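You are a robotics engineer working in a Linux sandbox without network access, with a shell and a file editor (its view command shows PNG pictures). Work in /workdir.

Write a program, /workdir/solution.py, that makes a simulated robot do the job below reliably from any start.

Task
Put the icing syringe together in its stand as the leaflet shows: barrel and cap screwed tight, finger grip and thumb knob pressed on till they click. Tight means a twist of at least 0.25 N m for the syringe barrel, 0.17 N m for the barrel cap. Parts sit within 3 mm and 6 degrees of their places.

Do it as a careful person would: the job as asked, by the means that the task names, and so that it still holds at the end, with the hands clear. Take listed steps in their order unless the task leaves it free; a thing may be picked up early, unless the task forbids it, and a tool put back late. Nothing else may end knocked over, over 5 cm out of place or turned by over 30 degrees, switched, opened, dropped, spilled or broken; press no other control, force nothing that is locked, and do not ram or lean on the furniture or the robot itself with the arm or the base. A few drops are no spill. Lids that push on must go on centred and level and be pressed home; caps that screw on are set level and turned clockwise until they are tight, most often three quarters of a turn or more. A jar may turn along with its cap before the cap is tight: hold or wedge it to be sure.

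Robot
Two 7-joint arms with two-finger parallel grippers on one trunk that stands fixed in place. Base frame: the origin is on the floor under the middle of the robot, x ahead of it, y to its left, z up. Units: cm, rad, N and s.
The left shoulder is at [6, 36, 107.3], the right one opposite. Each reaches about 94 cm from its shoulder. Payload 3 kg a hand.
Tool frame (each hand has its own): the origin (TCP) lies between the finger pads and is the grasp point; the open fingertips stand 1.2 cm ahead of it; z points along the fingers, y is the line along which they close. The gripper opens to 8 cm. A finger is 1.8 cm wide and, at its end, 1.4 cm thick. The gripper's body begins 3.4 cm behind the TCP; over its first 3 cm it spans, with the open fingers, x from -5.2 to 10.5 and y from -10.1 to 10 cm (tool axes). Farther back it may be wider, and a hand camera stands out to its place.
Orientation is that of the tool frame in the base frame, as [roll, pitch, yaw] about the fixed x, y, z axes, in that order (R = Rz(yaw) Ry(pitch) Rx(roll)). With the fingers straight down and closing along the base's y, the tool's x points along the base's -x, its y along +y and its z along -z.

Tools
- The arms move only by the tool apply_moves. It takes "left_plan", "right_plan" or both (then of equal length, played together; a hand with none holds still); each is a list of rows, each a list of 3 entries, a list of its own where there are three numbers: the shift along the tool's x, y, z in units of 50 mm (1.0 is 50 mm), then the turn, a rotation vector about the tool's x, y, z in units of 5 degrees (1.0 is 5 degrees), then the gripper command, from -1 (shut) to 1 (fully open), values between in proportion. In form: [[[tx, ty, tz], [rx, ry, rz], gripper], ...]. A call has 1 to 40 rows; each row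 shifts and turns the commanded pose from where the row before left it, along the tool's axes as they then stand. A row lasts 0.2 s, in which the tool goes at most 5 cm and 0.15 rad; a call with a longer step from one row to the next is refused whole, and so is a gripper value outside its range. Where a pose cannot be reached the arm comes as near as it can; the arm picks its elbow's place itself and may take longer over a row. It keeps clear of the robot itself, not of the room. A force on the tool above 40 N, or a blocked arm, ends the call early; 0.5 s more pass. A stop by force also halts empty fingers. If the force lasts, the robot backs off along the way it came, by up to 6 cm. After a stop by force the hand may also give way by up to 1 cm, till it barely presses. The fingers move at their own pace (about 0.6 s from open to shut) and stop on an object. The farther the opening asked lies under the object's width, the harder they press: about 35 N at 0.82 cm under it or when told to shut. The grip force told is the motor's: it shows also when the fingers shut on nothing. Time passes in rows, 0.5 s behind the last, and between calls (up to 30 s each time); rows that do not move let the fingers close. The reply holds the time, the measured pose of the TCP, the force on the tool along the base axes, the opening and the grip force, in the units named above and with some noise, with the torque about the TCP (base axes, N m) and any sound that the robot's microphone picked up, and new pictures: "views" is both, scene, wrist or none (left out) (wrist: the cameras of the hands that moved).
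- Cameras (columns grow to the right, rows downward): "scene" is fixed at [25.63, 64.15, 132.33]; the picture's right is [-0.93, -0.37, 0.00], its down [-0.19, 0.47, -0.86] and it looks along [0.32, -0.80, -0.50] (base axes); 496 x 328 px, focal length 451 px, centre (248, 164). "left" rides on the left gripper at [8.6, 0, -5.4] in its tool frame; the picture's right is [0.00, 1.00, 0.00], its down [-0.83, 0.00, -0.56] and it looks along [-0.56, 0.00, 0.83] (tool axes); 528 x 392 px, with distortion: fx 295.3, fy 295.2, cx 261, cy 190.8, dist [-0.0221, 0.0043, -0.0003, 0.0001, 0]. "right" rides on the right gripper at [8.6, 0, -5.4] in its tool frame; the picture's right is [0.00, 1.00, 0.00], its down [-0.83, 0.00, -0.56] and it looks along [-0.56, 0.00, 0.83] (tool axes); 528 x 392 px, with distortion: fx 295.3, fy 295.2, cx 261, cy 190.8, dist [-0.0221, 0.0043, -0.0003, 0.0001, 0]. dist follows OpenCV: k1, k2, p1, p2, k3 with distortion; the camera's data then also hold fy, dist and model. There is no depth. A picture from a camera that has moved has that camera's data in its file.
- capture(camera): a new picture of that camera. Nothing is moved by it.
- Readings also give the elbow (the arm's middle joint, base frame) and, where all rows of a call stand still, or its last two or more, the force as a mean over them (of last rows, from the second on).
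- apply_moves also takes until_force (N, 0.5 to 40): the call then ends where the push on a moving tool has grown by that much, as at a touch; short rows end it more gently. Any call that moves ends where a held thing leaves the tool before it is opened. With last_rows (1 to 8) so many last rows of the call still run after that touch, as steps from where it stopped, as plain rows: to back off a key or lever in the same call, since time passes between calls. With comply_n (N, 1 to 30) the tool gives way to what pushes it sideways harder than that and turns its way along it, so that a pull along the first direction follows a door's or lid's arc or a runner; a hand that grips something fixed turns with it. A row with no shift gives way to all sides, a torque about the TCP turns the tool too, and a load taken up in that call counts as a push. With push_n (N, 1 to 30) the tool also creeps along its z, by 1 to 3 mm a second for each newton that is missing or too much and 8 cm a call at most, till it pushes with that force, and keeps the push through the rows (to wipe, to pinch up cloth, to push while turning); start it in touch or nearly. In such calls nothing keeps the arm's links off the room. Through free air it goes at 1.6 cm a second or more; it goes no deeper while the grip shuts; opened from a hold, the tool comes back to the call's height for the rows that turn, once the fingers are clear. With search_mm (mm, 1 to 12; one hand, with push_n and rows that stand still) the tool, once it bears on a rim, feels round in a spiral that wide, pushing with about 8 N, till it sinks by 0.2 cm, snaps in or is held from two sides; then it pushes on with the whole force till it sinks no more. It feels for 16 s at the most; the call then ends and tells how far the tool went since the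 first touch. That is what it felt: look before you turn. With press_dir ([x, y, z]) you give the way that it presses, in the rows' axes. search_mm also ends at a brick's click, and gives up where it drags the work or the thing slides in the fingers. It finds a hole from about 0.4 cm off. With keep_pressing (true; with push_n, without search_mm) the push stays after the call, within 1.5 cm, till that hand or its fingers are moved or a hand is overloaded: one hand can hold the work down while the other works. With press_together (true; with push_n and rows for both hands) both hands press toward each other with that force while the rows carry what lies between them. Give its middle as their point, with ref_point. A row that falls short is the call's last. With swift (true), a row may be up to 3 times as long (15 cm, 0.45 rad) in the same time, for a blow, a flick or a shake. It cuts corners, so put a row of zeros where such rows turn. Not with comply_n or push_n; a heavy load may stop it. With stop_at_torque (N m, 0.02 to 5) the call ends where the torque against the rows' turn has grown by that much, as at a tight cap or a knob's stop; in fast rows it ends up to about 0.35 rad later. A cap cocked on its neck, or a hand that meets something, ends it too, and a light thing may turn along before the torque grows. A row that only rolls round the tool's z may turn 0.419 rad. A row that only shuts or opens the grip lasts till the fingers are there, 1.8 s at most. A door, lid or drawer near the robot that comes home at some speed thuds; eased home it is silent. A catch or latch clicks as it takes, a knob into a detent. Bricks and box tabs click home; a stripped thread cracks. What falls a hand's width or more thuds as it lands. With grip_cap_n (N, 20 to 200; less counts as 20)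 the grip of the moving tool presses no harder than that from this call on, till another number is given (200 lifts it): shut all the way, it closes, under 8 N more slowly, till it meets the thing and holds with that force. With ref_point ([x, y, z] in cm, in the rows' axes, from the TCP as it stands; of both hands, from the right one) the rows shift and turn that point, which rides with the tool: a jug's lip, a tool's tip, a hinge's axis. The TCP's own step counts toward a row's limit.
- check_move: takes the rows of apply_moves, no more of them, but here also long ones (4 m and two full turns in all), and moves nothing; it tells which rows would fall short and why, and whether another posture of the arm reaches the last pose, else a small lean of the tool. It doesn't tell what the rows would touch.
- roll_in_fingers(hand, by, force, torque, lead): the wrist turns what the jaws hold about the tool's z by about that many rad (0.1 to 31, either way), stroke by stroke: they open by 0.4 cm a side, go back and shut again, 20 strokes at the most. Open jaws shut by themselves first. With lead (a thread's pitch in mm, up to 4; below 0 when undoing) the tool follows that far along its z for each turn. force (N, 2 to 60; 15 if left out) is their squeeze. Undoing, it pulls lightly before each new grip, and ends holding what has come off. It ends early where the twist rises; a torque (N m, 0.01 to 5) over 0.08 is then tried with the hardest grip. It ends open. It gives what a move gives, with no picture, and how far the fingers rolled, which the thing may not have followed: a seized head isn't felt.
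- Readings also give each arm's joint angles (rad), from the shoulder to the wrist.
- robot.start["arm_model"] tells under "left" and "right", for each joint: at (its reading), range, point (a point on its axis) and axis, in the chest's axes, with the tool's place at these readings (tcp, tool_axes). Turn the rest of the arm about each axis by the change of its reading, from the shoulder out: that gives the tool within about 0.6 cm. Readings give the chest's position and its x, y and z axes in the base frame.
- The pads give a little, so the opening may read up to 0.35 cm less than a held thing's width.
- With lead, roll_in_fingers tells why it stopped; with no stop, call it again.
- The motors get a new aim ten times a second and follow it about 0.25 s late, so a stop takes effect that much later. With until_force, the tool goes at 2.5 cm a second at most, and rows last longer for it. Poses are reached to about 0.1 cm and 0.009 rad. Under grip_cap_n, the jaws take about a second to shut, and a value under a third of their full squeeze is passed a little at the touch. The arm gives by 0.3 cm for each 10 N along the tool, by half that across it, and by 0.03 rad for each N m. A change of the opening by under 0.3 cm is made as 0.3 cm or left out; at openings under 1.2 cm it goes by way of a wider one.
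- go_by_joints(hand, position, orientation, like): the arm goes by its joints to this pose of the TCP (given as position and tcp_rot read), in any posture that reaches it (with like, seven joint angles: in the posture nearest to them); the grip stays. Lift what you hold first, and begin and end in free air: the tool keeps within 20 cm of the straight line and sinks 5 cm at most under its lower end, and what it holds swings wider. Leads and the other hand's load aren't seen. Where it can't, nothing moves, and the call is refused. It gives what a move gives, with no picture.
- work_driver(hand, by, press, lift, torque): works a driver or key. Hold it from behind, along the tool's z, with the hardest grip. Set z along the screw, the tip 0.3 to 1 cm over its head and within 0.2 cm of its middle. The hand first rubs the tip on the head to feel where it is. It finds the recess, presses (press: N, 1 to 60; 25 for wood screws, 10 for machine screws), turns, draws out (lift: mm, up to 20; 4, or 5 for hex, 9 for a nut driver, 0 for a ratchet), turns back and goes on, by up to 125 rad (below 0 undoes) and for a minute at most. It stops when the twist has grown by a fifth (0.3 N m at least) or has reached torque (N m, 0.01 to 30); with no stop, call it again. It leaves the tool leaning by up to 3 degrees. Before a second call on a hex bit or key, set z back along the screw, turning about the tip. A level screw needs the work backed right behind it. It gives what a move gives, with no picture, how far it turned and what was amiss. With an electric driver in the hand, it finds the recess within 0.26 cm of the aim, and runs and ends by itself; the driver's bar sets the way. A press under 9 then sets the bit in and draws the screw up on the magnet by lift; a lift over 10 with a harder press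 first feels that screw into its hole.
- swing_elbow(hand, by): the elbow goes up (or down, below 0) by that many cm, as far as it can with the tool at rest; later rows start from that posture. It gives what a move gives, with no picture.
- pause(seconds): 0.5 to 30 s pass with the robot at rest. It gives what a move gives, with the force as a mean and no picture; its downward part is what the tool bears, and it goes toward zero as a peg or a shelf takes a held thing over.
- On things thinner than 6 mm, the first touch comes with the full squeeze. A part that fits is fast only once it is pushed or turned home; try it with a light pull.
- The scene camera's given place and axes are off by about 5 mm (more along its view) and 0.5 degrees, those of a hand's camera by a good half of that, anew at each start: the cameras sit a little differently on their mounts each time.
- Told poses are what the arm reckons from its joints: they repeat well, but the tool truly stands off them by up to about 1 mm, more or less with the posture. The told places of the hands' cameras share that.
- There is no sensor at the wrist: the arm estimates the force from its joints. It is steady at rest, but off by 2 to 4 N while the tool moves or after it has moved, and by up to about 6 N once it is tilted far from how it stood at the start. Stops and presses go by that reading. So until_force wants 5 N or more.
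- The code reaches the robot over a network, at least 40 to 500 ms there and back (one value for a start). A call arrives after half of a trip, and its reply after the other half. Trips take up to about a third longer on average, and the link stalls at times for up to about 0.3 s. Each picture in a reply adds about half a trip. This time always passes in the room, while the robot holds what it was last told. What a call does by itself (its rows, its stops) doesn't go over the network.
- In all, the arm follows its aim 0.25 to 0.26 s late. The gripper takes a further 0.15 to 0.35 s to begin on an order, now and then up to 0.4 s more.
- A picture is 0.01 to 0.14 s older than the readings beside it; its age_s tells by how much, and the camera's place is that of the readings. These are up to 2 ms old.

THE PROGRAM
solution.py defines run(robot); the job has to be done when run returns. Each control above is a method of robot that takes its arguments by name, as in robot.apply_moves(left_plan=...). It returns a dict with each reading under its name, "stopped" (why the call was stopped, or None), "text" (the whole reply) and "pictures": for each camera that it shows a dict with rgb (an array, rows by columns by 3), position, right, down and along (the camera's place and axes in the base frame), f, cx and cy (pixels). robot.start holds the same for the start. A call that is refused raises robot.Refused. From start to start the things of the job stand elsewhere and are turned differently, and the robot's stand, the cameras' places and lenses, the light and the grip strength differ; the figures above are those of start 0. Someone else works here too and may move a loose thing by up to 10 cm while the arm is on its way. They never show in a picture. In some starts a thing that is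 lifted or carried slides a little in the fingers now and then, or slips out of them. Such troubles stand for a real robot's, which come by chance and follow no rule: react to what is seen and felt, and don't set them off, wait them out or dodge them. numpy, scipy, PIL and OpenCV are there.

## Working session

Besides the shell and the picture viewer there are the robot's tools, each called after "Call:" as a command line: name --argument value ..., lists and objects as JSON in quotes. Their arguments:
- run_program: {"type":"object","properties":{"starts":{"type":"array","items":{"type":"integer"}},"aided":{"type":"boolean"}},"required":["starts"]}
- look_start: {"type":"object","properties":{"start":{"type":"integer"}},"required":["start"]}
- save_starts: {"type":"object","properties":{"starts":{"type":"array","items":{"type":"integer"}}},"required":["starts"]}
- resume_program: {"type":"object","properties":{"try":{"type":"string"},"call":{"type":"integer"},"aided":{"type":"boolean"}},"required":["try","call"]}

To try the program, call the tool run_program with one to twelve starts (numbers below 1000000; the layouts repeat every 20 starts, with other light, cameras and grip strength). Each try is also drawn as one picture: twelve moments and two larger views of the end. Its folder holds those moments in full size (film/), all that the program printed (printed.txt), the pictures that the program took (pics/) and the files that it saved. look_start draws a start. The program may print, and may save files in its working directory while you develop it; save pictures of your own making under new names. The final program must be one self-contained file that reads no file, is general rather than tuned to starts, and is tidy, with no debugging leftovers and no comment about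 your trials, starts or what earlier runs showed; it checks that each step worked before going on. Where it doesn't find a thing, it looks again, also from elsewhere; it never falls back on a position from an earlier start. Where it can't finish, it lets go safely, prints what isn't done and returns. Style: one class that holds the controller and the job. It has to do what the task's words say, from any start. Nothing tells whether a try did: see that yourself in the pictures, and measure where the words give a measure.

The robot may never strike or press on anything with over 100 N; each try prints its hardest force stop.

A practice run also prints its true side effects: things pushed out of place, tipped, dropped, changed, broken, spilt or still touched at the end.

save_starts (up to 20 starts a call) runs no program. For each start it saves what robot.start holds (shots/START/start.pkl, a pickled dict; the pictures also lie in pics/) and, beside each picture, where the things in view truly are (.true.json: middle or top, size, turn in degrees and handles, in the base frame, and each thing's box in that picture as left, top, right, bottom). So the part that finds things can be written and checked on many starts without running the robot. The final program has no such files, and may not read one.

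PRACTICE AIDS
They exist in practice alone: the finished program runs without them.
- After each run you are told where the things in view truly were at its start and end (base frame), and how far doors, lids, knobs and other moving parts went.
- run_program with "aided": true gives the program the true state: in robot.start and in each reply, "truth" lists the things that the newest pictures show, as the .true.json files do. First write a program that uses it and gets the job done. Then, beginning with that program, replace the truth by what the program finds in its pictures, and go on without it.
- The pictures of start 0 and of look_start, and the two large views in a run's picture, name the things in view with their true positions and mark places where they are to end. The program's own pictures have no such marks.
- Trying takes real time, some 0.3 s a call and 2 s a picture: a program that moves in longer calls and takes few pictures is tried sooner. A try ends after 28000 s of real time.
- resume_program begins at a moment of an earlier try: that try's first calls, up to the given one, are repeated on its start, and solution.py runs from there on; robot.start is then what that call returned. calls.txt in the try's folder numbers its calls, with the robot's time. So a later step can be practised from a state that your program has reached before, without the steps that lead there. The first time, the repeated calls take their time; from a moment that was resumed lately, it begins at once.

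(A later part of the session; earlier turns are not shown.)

```bash
cd /workdir; wc -l src/*.py; cat src/1_geometry.py src/2_vision.py
```

```text
  163 src/1_geometry.py
  192 src/2_vision.py
  120 src/3_finding.py
  102 src/4_arm.py
  645 src/5_job.py
 1222 total
"""Puts the icing syringe together in its stand.

The hand cameras find the parts by colour and measure them by fitting shape models to their edges. Grasps and paths
are chosen against a height map of the table. Each step is checked by height, force, sound and picture, and is done
again where it failed. Units: cm, N, N m; angles in degrees unless they come from the robot.
"""
from itertools import product
from types import SimpleNamespace as Record

import cv2
import numpy as np
from scipy.spatial.transform import Rotation

cv2.setNumThreads(1)

TABLE = 74.0
X, Y, Z = np.eye(3)


# ---------------------------------------------------------------- frames

def unit(v):
    return v / np.maximum(np.linalg.norm(v, axis=-1, keepdims=True), 1e-9)


def turn(axis, degrees):
    """Rotation matrix (or matrices) about a unit axis."""
    return Rotation.from_rotvec(np.multiply.outer(np.radians(degrees), axis)).as_matrix()


def exp(vector):
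    return Rotation.from_rotvec(vector).as_matrix()


def log(matrix):
    return Rotation.from_matrix(matrix).as_rotvec()


def frame(position=(0, 0, 0), axes=np.eye(3)):
    """Pose matrix (or matrices) from a position and axes."""
    position, axes = np.asarray(position, float), np.asarray(axes)
    pose = np.tile(np.eye(4), np.broadcast_shapes(position.shape[:-1], axes.shape[:-2]) + (1, 1))
    pose[..., :3, :3], pose[..., :3, 3] = axes, position
    return pose


def apply(pose, points):
    return points @ pose[:3, :3].T + pose[:3, 3]


def square(columns):
    """The rotation matrix nearest to three rounded axes."""
    u, _, v = np.linalg.svd(np.array(columns, float).T)
    return u @ v


def angle(a, b):
    return np.degrees(np.arccos(np.clip(np.dot(unit(a), unit(b)), -1, 1)))


def heading(v):
    return np.degrees(np.arctan2(v[1], v[0]))


def wrap(degrees, period=360):
    return (degrees + period / 2) % period - period / 2


def ramp(value, low, high):
    return np.clip((value - low) / (high - low), 0, 1)


# ---------------------------------------------------------------- shapes
# A solid is a grid of vertices, closed both ways: a row for each corner of its profile, a column for each step round.

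def lathe(profile, place=np.eye(4), steps=36):
    """Solid of revolution from (radius, height) corners; a third entry makes that corner a hexagon."""
    a = np.arange(steps) * 2 * np.pi / steps
    hexagon, circle = 1 / np.cos((a + np.pi / 6) % (np.pi / 3) - np.pi / 6), 2 / (1 + np.cos(np.pi / steps))
    radii = [max(r, 1e-3) * (hexagon if flats else circle) for r, _, *flats in profile]
    return apply(place, np.array([np.c_[r * np.cos(a), r * np.sin(a), np.full(steps, corner[1])]
                                  for r, corner in zip(radii, profile)]))


def prism(corners, x0, x1, pieces=1):
    """Solid with a cross-section of (y, z) corners, drawn out along x."""
    corners = np.array(corners, float)
    loop = np.concatenate([np.linspace(a, b, pieces, endpoint=False) for a, b in zip(corners, np.roll(corners, -1, 0))])
    hub = loop.mean(0) + 1e-3 * (loop - loop.mean(0))
    rows = [(x0, hub)] + [(x, loop) for x in np.linspace(x0, x1, pieces + 1)] + [(x1, hub)]
    return np.array([np.c_[np.full(len(loop), x), section] for x, section in rows])


def block(x0, x1, y0, y1, z0, z1):
    return prism([(y0, z0), (y1, z0), (y1, z1), (y0, z1)], x0, x1)


def faces(solids):
    return np.concatenate([np.stack([v, np.roll(v, -1, 1), np.roll(v, (-1, -1), (0, 1)), np.roll(v, -1, 0)], 2)
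                           .reshape(-1, 4, 3) for v in solids])


def skin(solids, gap):
    """Points on the surface, about gap apart."""
    points = []
    for a, b, c, d in faces(solids):
        s, t = (np.linspace(0, 1, int(max(np.linalg.norm(p), np.linalg.norm(q)) / gap) + 2)[:, None]
                for p, q in ((b - a, c - d), (d - a, c - b)))
        points.append(((a + s * (b - a))[:, None] * (1 - t) + (d + s * (c - d))[:, None] * t).reshape(-1, 3))
    points = np.concatenate(points)
    return points[np.unique(np.round(points / gap * 1.3).astype(int), axis=0, return_index=True)[1]]


def shape(solids, gap=0.45):
    """What the picture fit needs of a thing: faces, and points along its edges with the two normals there."""
    starts, ends, normals = [], [], []
    for v in solids:
        right, up = np.roll(v, -1, 1), np.roll(v, -1, 0)
        normal = unit(np.cross(np.roll(right, -1, 0) - v, up - right))
        for end, beside in ((right, np.roll(normal, 1, 0)), (up, np.roll(normal, 1, 1))):
            edge = (np.linalg.norm(end - v, axis=-1) > 0.06) & ((normal * beside).sum(-1) < 0.9999)
            starts.append(v[edge]), ends.append(end[edge]), normals.append(np.stack([normal, beside], 2)[edge])
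    starts, ends, normals = map(np.concatenate, (starts, ends, normals))
    count = np.ceil(np.linalg.norm(ends - starts, axis=1) / gap).astype(int)
    edge = np.repeat(np.arange(len(count)), count)
    along = ((ends - starts) / count[:, None])[edge]
    at = starts[edge] + along * (np.concatenate([np.arange(n) for n in count]) + 0.5)[:, None]
    surface = skin(solids, gap / 2)
    middle = (surface.min(0) + surface.max(0)) / 2
    return Record(solids=solids, faces=faces(solids), at=at, along=along, normals=normals[edge],
                  sharp=normals[edge].prod(1).sum(1) < 0.87, skin=surface, middle=middle,
                  radius=np.linalg.norm(surface - middle, axis=1).max())


def hand_solids(opening):
    """The hand in the tool frame: two fingers, body, box, camera, its stalk, and the wrist."""
    finger = np.array([(0, 1.2), (0, -0.6), (1.0, -2.2), (1.0, -3.4), (2.7, -3.4), (2.7, -2.2), (1.45, 0.0), (1.45, 1.2)])
    finger = finger + (opening / 2, 0)
    return [prism(finger, -0.95, 0.95), prism(finger[::-1] * (-1, 1), -0.95, 0.95),
            block(-2.2, 2.2, -10.4, 10.4, -15, -3.4), block(-5.3, -2.2, -1.7, 1.7, -8, -4.2),
            block(7.3, 10.8, -1.5, 1.5, -8.2, -4.4), block(2.2, 9, -1.5, 1.5, -11, -7),
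            lathe([(0, -28), (6, -28), (6, -15), (4.6, -11), (0, -11)], steps=12)]


HEX = True
SOLIDS = {
    'stand': [lathe([(0, 0), (5.8, 0), (5.8, 0.85), (5.55, 1.15), (0, 1.15)]),
              lathe([(1.4, 5), (3.7, 5), (3.7, 6.5), (2.75, 6.5, HEX), (2.55, 6.3, HEX), (2.55, 5.6, HEX), (1.4, 5.6)])],
    'ring': [lathe([(1.05, 0), (2.5, 0, HEX), (2.5, 2.1, HEX), (2.2, 2.1), (2.05, 1.95), (2.05, 0.33), (1.05, 0.33)])],
    'nozzle': [lathe([(0, 0), (0.5, 0), (0.96, 3), (1.95, 3), (1.95, 3.2), (1.04, 3.2), (1.04, 5.65), (0.8, 5.65),
                      (0.8, 2.5), (0, 2.5)])],
    'seal': [lathe([(1.15, 0), (2, 0), (2, 0.6), (1.15, 0.6)])],
    'barrel': [lathe([(1.72, 0), (1.97, 0), (1.97, 10), (1.72, 10)])],
    'plunger': [lathe([(0, 0), (1.6, 0), (1.6, 1.7), (0.5, 1.7), (0.5, 12.45), (0.35, 12.45), (0.35, 13.45), (0, 13.45)])],
    'cap': [lathe([(2.05, 0), (2.5, 0), (2.5, 1.58), (1, 1.58), (1, 2.75), (0.57, 2.75), (0.57, 1.2), (2.05, 1.2)])],
    'grip': [lathe([(1.04, 0), (1.5, 0), (1.5, 1.15), (1.04, 1.15)])] +
            [lathe([(1.03, -0.4), (1.31, -0.4), (1.31, 0.4), (1.03, 0.4)], frame((x, 0, 1.32), turn(X, 90)), 24)
             for x in (-2.62, 2.62)],
    'knob': [lathe([(0.37, 0), (1.4, 0), (1.4, 1.45), (0.7, 1.72), (0, 1.8), (0, 1), (0.37, 1)])],
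    'rod': [lathe([(0, -3), (0.5, -3), (0.5, -1), (0.35, -1), (0.35, 0), (0, 0)])],
    'holder': [block(-6.5, 6.5, -3, 3, 0, 3.6), lathe([(1.2, 3.6), (1.25, 3.6), (1.25, 3.61), (1.2, 3.61)], frame((3.6, 0, 0)))],
    'leaflet': [prism([(-7.25, 0), (7.25, 0), (7.25, 28.7)], -21, 21, 10)],
}


# ---------------------------------------------------------------- pictures

AREA = np.array([(26.0, -52.0), (92.0, 78.0)])
CELL = 0.5
CELLS = np.stack(np.meshgrid(*(np.arange(a, b, CELL) for a, b in AREA.T), indexing='ij'), -1).astype(np.float32)


def make_view(picture, camera, opening, tool):
    """A picture with its camera; camera.mount is the measured offset of the camera from its told place."""
    told = frame(picture['position'], square([picture['right'], picture['down'], picture['along']]))
    return Record(rgb=picture['rgb'], camera=camera, told=told, pose=told @ camera.mount, tool=tool,
                  fingers=apply(tool, faces(hand_solids(opening)[:2])), dist=picture['dist'],
                  focus=np.array([picture['f'], picture['fy']]), centre=np.array([picture['cx'], picture['cy']]))


def project(view, points):
    local = (points - view.pose[:3, 3]) @ view.pose[:3, :3]
    depth = np.maximum(local[..., 2], 1e-2)
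    x, y = local[..., 0] / depth, local[..., 1] / depth
    r = np.minimum(x * x + y * y, 2)
    k1, k2, p1, p2, k3 = view.dist
    gain = 1 + r * (k1 + r * (k2 + r * k3))
    pixels = np.stack([x * gain + 2 * p1 * x * y + p2 * (r + 2 * x * x), y * gain + p1 * (r + 2 * y * y) + 2 * p2 * x * y], -1)
    return np.clip(pixels * view.focus + view.centre, -5000, 5000)


def sample(image, pixels, method=cv2.INTER_LINEAR):
    """Image values at a table of pixels; zero outside the image."""
    return cv2.remap(image, pixels.astype(np.float32), None, method)


def chroma(view):
    """Logarithms of red over green, of green over blue, and of the brightness."""
    red, green, blue = np.moveaxis(np.log(cv2.GaussianBlur(view.rgb.astype(np.float32), (0, 0), 0.9) + 4), -1, 0)
    return np.dstack([red - green, green - blue, np.maximum(red, green)])


def wood_chroma(views):
    """The table's colour as one camera shows it: the middle of the orange pixels."""
    pixels = np.concatenate([chroma(v)[:260:3, 120:400:3].reshape(-1, 3) for v in views])
    orange = pixels[(pixels[:, 1] > 0.6 * pixels[:, 0]) & (pixels[:, 2] > np.percentile(pixels[:, 2], 30))]
    return np.median(orange[orange[:, 1] > 0.7 * np.percentile(orange[:, 1], 80)], 0)


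def colour_map(view, colour):
    """How far each pixel has a colour, from 0 to 1, judged against the table's wood."""
    redder, yellower, brighter = np.moveaxis(chroma(view) - view.camera.wood, -1, 0)
    red, blue, lit = ramp(redder, 0.12, 0.28), ramp(-redder, 0.42, 0.55), ramp(brighter, -1.6, -1.1)
    other = ramp(-yellower, 0.09, 0.22)
    return {'red': red * ramp(redder - yellower, 0.3, 0.55), 'blue': blue, 'pale': other * (1 - red) * (1 - blue) * lit,
            'wood': (1 - other) * (1 - ramp(redder - yellower, 0.3, 0.55)) * lit}[colour].astype(np.float32)


def open_pixels(view, things):
    """1 where neither the fingers nor one of these things is in the way."""
    mask = np.ones(view.rgb.shape[:2], np.uint8)
    for quads in [view.fingers] + [apply(t.pose, t.shape.faces) for t in things]:
        ahead = ((quads - view.pose[:3, 3]) @ view.pose[:3, 2] > 1).all(1)
        for corners in project(view, quads[ahead]).round().astype(np.int32):
            cv2.fillConvexPoly(mask, corners, 0)
    return cv2.erode(mask, np.ones((5, 5))).astype(np.float32)


def colour_layers(views, colour, things):
    """A function of the height over the table: for each cell, how far the views show the colour there, and how many see it."""
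    masks = [open_pixels(v, things) for v in views]
    images, layers = [np.dstack([colour_map(v, colour) * m, m]) for v, m in zip(views, masks)], {}

    def layer(height):
        if height not in layers:
            points = np.dstack([CELLS, np.full(CELLS.shape[:2], TABLE + height, np.float32)])
            total = sum(sample(image, project(v, points)) for v, image in zip(views, images))
            layers[height] = total[..., 0] / np.maximum(total[..., 1], 0.5), total[..., 1]
        return layers[height]
    return layer


def colour_match(layer, points, ground):
    """For each cell: how well a thing made of these points, standing there, fills its colour and leaves its surround free."""
    cells = np.round(points[:, :2] / CELL).astype(int)
    reach = abs(cells).max() + 4
    print_ = np.zeros((2 * reach + 1,) * 2, np.uint8)
    print_[tuple((cells + reach).T)] = 1
    surround = (cv2.dilate(print_, np.ones((3, 3)), iterations=3) - cv2.dilate(print_, np.ones((3, 3)))).astype(np.float32)
    step = CELL * np.ceil(np.ptp(points[:, 2]) / 5)
    heights, filled, seen = np.round(points[:, 2] / step) * step, 0, 0
    for height in np.unique(heights):
        kernel = np.zeros_like(surround)
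        np.add.at(kernel, tuple((cells[heights == height] + reach).T), 1 / len(points))
        share, count = layer(height)
        filled = filled + cv2.filter2D(share, -1, kernel, borderType=cv2.BORDER_CONSTANT)
        seen = seen + cv2.filter2D(np.minimum(count, 1), -1, kernel, borderType=cv2.BORDER_CONSTANT)
    return filled / np.maximum(seen, 0.7) - 0.85 * cv2.filter2D(layer(ground)[0], -1, surround / surround.sum())


def hidden(points, eye, quads):
    """Which points lie behind one of these faces."""
    corners = (quads - eye).astype(np.float32)
    normals = unit(np.cross(corners[:, 2] - corners[:, 0], corners[:, 3] - corners[:, 1]))
    depth = (normals * corners[:, 0]).sum(1)
    corners, normals, depth = corners[depth < 0], normals[depth < 0], depth[depth < 0]
    rays = (points - eye).astype(np.float32).T
    sides = np.cross(corners, np.roll(corners, -1, 1)).reshape(-1, 3)
    within = (sides @ rays <= 0).reshape(len(corners), 4, -1).all(1)
    return (within & (normals @ rays < depth[:, None] - 0.06)).any(0)


def outline(thing, view, others):
    """The edge points of a thing that a view should show, and what share of its edges that is."""
    eye, model = view.pose[:3, 3], thing.shape
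    front = np.einsum('ikj,ij->ik', model.normals, apply(np.linalg.inv(thing.pose), eye) - model.at) > 0
    index = np.flatnonzero((front[:, 0] != front[:, 1]) | (model.sharp & front[:, 0]))
    index = index[~hidden(apply(thing.pose, model.at[index]), eye, apply(thing.pose, model.faces))]
    whole, pixels = len(index), project(view, apply(thing.pose, model.at[index]))
    index = index[((pixels > 6) & (pixels < np.array(view.rgb.shape[1::-1]) - 7)).all(1)]
    if len(index):
        points, blocking = apply(thing.pose, model.at[index]), [view.fingers]
        for other in others:
            middle = apply(other.pose, other.shape.middle) - eye
            if other is not thing and np.linalg.norm(np.cross(unit(points - eye), middle), axis=1).min() < other.shape.radius:
                blocking.append(apply(other.pose, other.shape.faces))
        index = index[~hidden(points, eye, np.concatenate(blocking))]
    return index, len(index) / max(whole, 1)


def edge_offsets(thing, view, index, spread):
    """For edge points of the model: how far the picture's edge lies off (px), how sure that is, the length that each
    point stands for, and how the offset changes as the point shifts."""
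    points = apply(thing.pose, thing.shape.at[index])
    pixels = project(view, points)
    slope = np.stack([project(view, points + 0.01 * axis) - pixels for axis in (X, Y, Z)], -1) / 0.01
    tangent = np.einsum('nij,nj->ni', slope, thing.shape.along[index] @ thing.pose[:3, :3].T)
    length, tangent = np.minimum(np.linalg.norm(tangent, axis=1) / 4, 1), unit(tangent)
    normal, steps = tangent[:, ::-1] * (1, -1), np.arange(-np.ceil(2 * spread + 1.5), 2 * spread + 1.6, 0.5)
    if not hasattr(view, 'smooth'):
        view.smooth = cv2.GaussianBlur(view.rgb, (0, 0), 0.7)
        view.grain = 1.5 + 2.5 * np.median(abs(np.diff(view.smooth[::2, :, 1].astype(np.float32), axis=1)).clip(0.5))
    line = pixels[:, None] + normal[:, None] * steps[:, None]
    profile = sum(sample(view.smooth, line + side * tangent[:, None], cv2.INTER_CUBIC).astype(np.float32)
                  for side in (-1.5, -0.5, 0.5, 1.5)) / 4
    change = profile[:, 2:] - profile[:, :-2]
    strength = np.sqrt((change ** 2).sum(-1) + 4 * ((change - change.mean(-1, keepdims=True)) ** 2).sum(-1))
    before, here, after = strength[:, :-2], strength[:, 1:-1], strength[:, 2:]
    offsets = steps[2:-2] + 0.25 * np.clip((after - before) / np.maximum(2 * here - before - after, 1e-3), -1, 1)
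    weights = (here >= before) * (here > after) * here ** 2 / (here ** 2 + (3 * view.grain) ** 2)
    weights = weights * np.exp(-offsets ** 2 / (2 * spread ** 2))
    total = weights.sum(1)
    return ((weights * offsets).sum(1) / np.maximum(total, 1e-9), weights.max(1), length,
            np.einsum('ni,nij->nj', normal, slope))


def fit(things, views, others=(), spreads=(4, 3, 2, 1.5, 1, 0.8), cameras=(), axes=np.eye(3)):
    """Moves the things, and the mounts of these cameras, till the models' edges lie on those in the pictures.

    thing.slack tells how far each shift (cm) and turn (degrees) along the axes may be off. Afterwards thing.match is
    the share of its edges that the pictures bear out, and thing.shown the share that they show at best."""
    slack = np.concatenate([t.slack for t in things] + [(0.3, 0.3, 0.3, 0.4, 0.4, 0.4)] * len(cameras)).reshape(-1, 6)
    prior = 1 / (slack * ((1,) * 3 + (np.pi / 180,) * 3)).ravel() ** 2
    moved, outlines = np.zeros(len(prior)), {}
    for round_, spread in enumerate((*spreads, None)):
        if round_ in (0, 3):
            outlines = {(i, j): outline(t, v, (*things, *others)) for (i, t), (j, v) in product(enumerate(things), enumerate(views))}
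        normal, pull, borne = np.diag(prior), -prior * moved, np.zeros((len(things), 2))
        for (i, j), (index, _) in outlines.items():
            if len(index) < 4:
                continue
            thing, view = things[i], views[j]
            offset, sure, length, slope = edge_offsets(thing, view, index, spread or 1.0)
            borne[i] += sure @ length, length.sum()
            points, rows = apply(thing.pose, thing.shape.at[index]), np.zeros((len(index), len(slack), 6))
            rows[:, i] = np.c_[slope @ axes, np.cross(points - apply(thing.pose, thing.shape.middle), slope) @ axes]
            for k, camera in enumerate(cameras, len(things)):
                if camera is view.camera:
                    rows[:, k] = -np.c_[slope @ view.pose[:3, :3], np.cross(points - view.pose[:3, 3], slope) @ view.pose[:3, :3]]
            rows, weight = rows.reshape(len(index), -1), length * sure / (sure + 0.2) / (spread or 1.0) ** 2
            normal, pull = normal + rows.T @ (rows * weight[:, None]), pull + rows.T @ (weight * offset)
        if spread is None:
            break
        step = np.linalg.solve(normal, pull)
        moved, step = moved + step, step.reshape(-1, 6)
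        for thing, change in zip(things, step):
            middle = apply(thing.pose, thing.shape.middle)
            thing.pose = frame(middle + axes @ change[:3], exp(axes @ change[3:])) @ frame(-middle) @ thing.pose
        for camera, change in zip(cameras, step[len(things):]):
            camera.mount = camera.mount @ frame(change[:3], exp(change[3:]))
        for view in views:
            view.pose = view.told @ view.camera.mount
    for i, thing in enumerate(things):
        thing.match = borne[i, 0] / max(borne[i, 1], 10)
        thing.shown = max(outlines[i, j][1] for j in range(len(views)))
```

```bash
cd /workdir; cat src/3_finding.py src/4_arm.py
```

```text
# ---------------------------------------------------------------- finding things

SHAPES = {name: shape(solids, 1.2 if name == 'leaflet' else 0.45) for name, solids in SOLIDS.items()}
# For each thing: its colour, the turn after which it looks the same, and the tilts at which it can rest.
LOOKS = {
    'stand': ('pale', 60, (0,)), 'ring': ('red', 60, (0, 180, 90)), 'cap': ('red', 0, (0, 180, 142, 90)),
    'knob': ('red', 0, (0, 180, 90)), 'seal': ('blue', 0, (0,)), 'barrel': ('pale', 0, (90, 0)),
    'plunger': ('pale', 0, (0, 95)), 'grip': ('pale', 180, (0, 82)), 'nozzle': ('pale', 0, (0, 64, 110, 180)),
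}
RESTING = (1, 1, 0.05, 0.05, 0.05, 20)
TUMBLED = (1, 1, 0.3, 6, 6, 20)
HOLDER_PEG, PEG_HEIGHT = 3.6, 4.1


def make_thing(name, pose, slack=RESTING, model=None):
    return Record(name=name, shape=model or SHAPES[name], pose=pose, slack=slack, match=1, shown=0)


def middle_of(thing):
    return apply(thing.pose, thing.shape.middle)


def peaks(score, count, apart):
    """Cells of the highest scores, at least apart (cm) from each other."""
    score = score.copy()
    for _ in range(count):
        cell = np.unravel_index(score.argmax(), score.shape)
        yield cell
        score[np.linalg.norm(CELLS - CELLS[cell], axis=-1) < apart] = -9


def best_of(scores):
    scores = np.array(scores)
    return scores.max(0), scores.argmax(0)


def search(name, views, known, table, tilts=None, grounds=(0,), model=None):
    """The likeliest place of a thing in these views, apart from the known things; its score runs from 0 to 1."""
    colour, period, rests = LOOKS[name]
    layer, model, guesses = colour_layers(views, colour, known), model or SHAPES[name], []
    for ground, tilt in product(grounds, tilts or rests):
        upright = tilt % 180 == 0
        for yaws in [range(0, period or 1, 15)] if upright else np.arange(0, 360, 15).reshape(4, -1):
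            poses = []
            for yaw in yaws:
                axes = turn(Z, yaw) @ turn(X, tilt)
                poses.append(frame((*(-axes @ model.middle)[:2], ground - (model.skin @ axes[2]).min()), axes))
            fill, which = best_of([colour_match(layer, apply(pose, model.skin[::3]), ground) for pose in poses])
            fill[~table] = 0
            for cell, spin in product(peaks(fill, 3 if upright else 2, 3), (0, 20, 40) if period == 60 and upright else (0,)):
                if fill[cell] > max(0.2, 0.5 * fill.max()):
                    pose = frame((*CELLS[cell], TABLE)) @ poses[which[cell]] @ frame(axes=turn(Z, spin))
                    guess = make_thing(name, pose, RESTING if upright else TUMBLED, model)
                    guess.weight = np.sqrt(fill[cell]) * (1 if tilt == rests[0] else 0.9)
                    guesses.append(guess)
    for count, spreads in ((16, (4, 2.5)), (4, (3, 2, 1.5, 1, 0.8))):
        guesses = sorted(guesses, key=lambda guess: -guess.weight * guess.match)[:count]
        for guess in guesses:
            fit([guess], views, known, spreads)
            guess.score = guess.match * guess.weight * ramp(guess.shown, 0.2, 0.6)
    return max(guesses, key=lambda guess: guess.score, default=None)


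def wood_cells(views, height=0):
    """For each cell: whether one of the views shows bare wood through it at this height, and whether any shows it at all."""
    layers = [colour_layers([view], 'wood', ())(height) for view in views]
    return np.max([share for share, _ in layers], 0), np.max([count for _, count in layers], 0) > 0.9


def table_top(wood):
    """The cells of the table: the hull of the largest stretch of wood."""
    _, labels, sizes, _ = cv2.connectedComponentsWithStats(cv2.erode((wood > 0.7).astype(np.uint8), np.ones((3, 3))))
    stretch = (labels == 1 + sizes[1:, cv2.CC_STAT_AREA].argmax()).astype(np.uint8)
    return cv2.fillConvexPoly(stretch, cv2.convexHull(cv2.findNonZero(stretch)), 1) > 0


def find_leaflets(views, wood, seen):
    """The leaflets that stand in a row at the back of the table: no wood under them, wood in front and at their ends."""
    offsets = np.stack(np.meshgrid(*[np.arange(-52, 53) * CELL] * 2, indexing='ij'), -1)
    yaws, scores = np.arange(-114, -65, 2), []
    for yaw in yaws:
        along, back = np.moveaxis(offsets @ turn(Z, yaw)[:2, :2], -1, 0)
        inside = ((abs(along) < 20.8) & (back > -7) & (back < 5)).astype(np.float32)
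        border = (abs(along) < 24) & (back > -9.25) & ((back < -5.25) | (abs(along) > 18) & (back < 0))
        scores.append(cv2.filter2D(((2 * wood - 1) * seen).astype(np.float32), -1, border * (1 - 2 * inside), borderType=0) / border.sum()
                      - cv2.filter2D(wood, -1, inside, borderType=0) / border.sum())
    score, which = best_of(scores)
    score[abs(CELLS[..., 0] - CELLS[next(peaks(score, 1, 0))][0]) > 8] = 0
    leaflets = [make_thing('leaflet', frame((*CELLS[cell], TABLE), turn(Z, yaws[which[cell]])), (0.5, 0.5, 0.02, 0.1, 0.1, 2))
                for cell in peaks(score, 2, 42) if score[cell] > 0.1]
    if leaflets:
        fit(leaflets, views)
    return leaflets


def find_holder(seal, views, known):
    """The wooden block on whose peg the seal lies."""
    best = None
    for yaw in range(0, 360, 10):
        holder = make_thing('holder', frame((*seal.pose[:2, 3], TABLE), turn(Z, yaw)) @ frame((HOLDER_PEG, 0, 0)), (0.3, 0.3, 0.04, 0.3, 0.3, 5))
        fit([holder], views, known, (3, 1.5))
        if best is None or holder.match > best.match:
            best = holder
    return best


def barrel_upside(barrel, views, known):
    """Above 0 where the barrel's model has its top at the right end: the red scale lies nearer to the top."""
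    heights, vote = np.arange(1.4, 8.61, 0.05), 0
    lines = np.cos(2 * np.pi * (heights - 2.5) / 1.1) * (heights > 1.95) * (heights < 8.55)
    for view in views:
        eye, (redness, clear) = apply(np.linalg.inv(barrel.pose), view.pose[:3, 3]), (chroma(view)[..., 0], open_pixels(view, known))
        around = np.radians(heading(eye) + np.arange(-40, 41, 5))[:, None]
        pixels = project(view, apply(barrel.pose, np.stack(np.broadcast_arrays(1.97 * np.cos(around), 1.97 * np.sin(around), heights), -1)))
        if sample(clear, pixels).mean() > 0.95:
            profile = sample(redness, pixels).mean(0)
            vote += (profile - cv2.blur(profile[None], (22, 1))[0]) @ (lines - lines[::-1])
    return vote


# ---------------------------------------------------------------- room for the arm

SIDE = {'left': 1, 'right': -1}
DOWN = np.diag([-1.0, 1, -1])
MAP_CORNER, MAP_CELL, MAP_SIZE = np.array([15.0, -70.0]), 0.25, (360, 640)
MARGINS = (0.3, 0.7, 1.3, 2.2)


def make_arm(start, hand):
    model, chest = start['arm_model'][hand], np.array(start['chest position'])
    return Record(side=SIDE[hand], zero=np.array(model['at']), limits=np.array(model['range']),
                  points=np.array(model['point']) + chest, axes=unit(np.array(model['axis'])),
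                  tool=frame(np.array(model['tcp']) + chest, square(model['tool_axes'])))


def forward(arm, joints):
    """For rows of joint angles: the tool's poses, and the joints' points and axes."""
    pose, points, axes = frame(np.zeros((len(joints), 3))), [], []
    for point, axis, change in zip(arm.points, arm.axes, (joints - arm.zero).T):
        points.append(pose[:, :3, :3] @ point + pose[:, :3, 3])
        axes.append(pose[:, :3, :3] @ axis)
        spin = exp(change[:, None] * axis)
        pose = pose @ frame(point - spin @ point, spin)
    return pose @ arm.tool, np.stack(points, 1), np.stack(axes, 1)


def follow(arm, joints, goals, rounds):
    """Damped least-squares steps toward the goal poses: the joint angles, what is still missing, and the joints' points."""
    for round_ in range(rounds + 1):
        tool, points, axes = forward(arm, joints)
        error = np.c_[(goals - tool)[:, :3, 3] / 30, log(goals[:, :3, :3] @ tool[:, :3, :3].swapaxes(1, 2))]
        if round_ == rounds:
            return joints, np.linalg.norm(error, axis=1), points
        slope = np.concatenate([np.cross(axes, tool[:, None, :3, 3] - points) / 30, axes], 2)
        step = (slope @ np.linalg.solve(slope.swapaxes(1, 2) @ slope + 0.002 * np.eye(6), error[..., None]))[..., 0]
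        joints = np.clip(joints + step / np.maximum(1, abs(step).max(1, keepdims=True) / 0.4), *arm.limits.T)


def stance(arm, poses):
    """Poses as position, lean from the vertical (two parts of a rotation vector) and yaw within the wrist's range."""
    ahead = poses[..., :3, 2]
    lean = unit(np.cross(-Z, ahead)) * np.arccos(np.clip(-ahead[..., 2:], -1, 1))
    level = exp(-lean) @ poses[..., :3, :3]
    centre = heading((poses[..., :3, 3] - arm.points[0]).T) - 45 * arm.side
    yaw = centre + wrap(heading(-level[..., 0].T) - centre)
    return np.concatenate([poses[..., :3, 3], lean[..., :2], np.radians(yaw)[..., None]], -1)


def pose_of(stances):
    return frame(stances[..., :3], exp(stances[..., [3, 4, 4]] * (1, 1, 0)) @ exp(stances[..., 5:] * Z) @ DOWN)


def pointing_down(position, yaw, tilt=0):
    """Tool pose: at yaw 0 the camera is on the robot's side; a tilt above 0 points the fingers away from it."""
    return frame(position, turn(Z, yaw) @ turn(Y, -np.asarray(tilt, float)) @ DOWN)


def raised(poses, by):
    return frame((0, 0, by)) @ poses


def spun(poses, point, degrees):
    """Poses turned about the vertical through a point."""
    return frame(point, turn(Z, degrees)) @ frame(-np.asarray(point)) @ poses


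def map_cells(points):
    index = ((points[..., :2] - MAP_CORNER) / MAP_CELL + 0.5).astype(np.int32)
    return index[..., 0].clip(0, MAP_SIZE[0] - 1), index[..., 1].clip(0, MAP_SIZE[1] - 1)


def height_map(things, under=None):
    heights = np.full(MAP_SIZE, TABLE, np.float32) if under is None else under.copy()
    for thing in things:
        points = apply(thing.pose, thing.shape.skin)
        np.maximum.at(heights, map_cells(points), points[:, 2])
    return heights


def widened(heights, margin):
    """The map with everything that stands on the table grown by a margin."""
    size = 2 * int(round(margin / MAP_CELL)) + 1
    grown = cv2.dilate(heights, cv2.getStructuringElement(cv2.MORPH_ELLIPSE, (size, size)))
    return np.where(grown > TABLE + 0.05, grown + margin, np.float32(TABLE + 0.05))


def hand_cloud(opening):
    solids = hand_solids(opening)
    return np.concatenate([skin(solids[:2], 0.45), skin(solids[2:6], 0.9), skin(solids[6:], 1.4)]).astype(np.float32)


def clearance(poses, cloud, maps):
    """For each pose, how many of the maps the cloud stays above."""
    count = np.zeros(len(poses), int)
    for first in range(0, len(poses), 100):
        part = poses[first:first + 100].astype(np.float32)
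        points = cloud @ part[:, :3, :3].swapaxes(1, 2) + part[:, None, :3, 3]
        cells = map_cells(points)
        count[first:first + 100] = sum((points[..., 2] > heights[cells]).all(1) for heights in maps)
    return count
```

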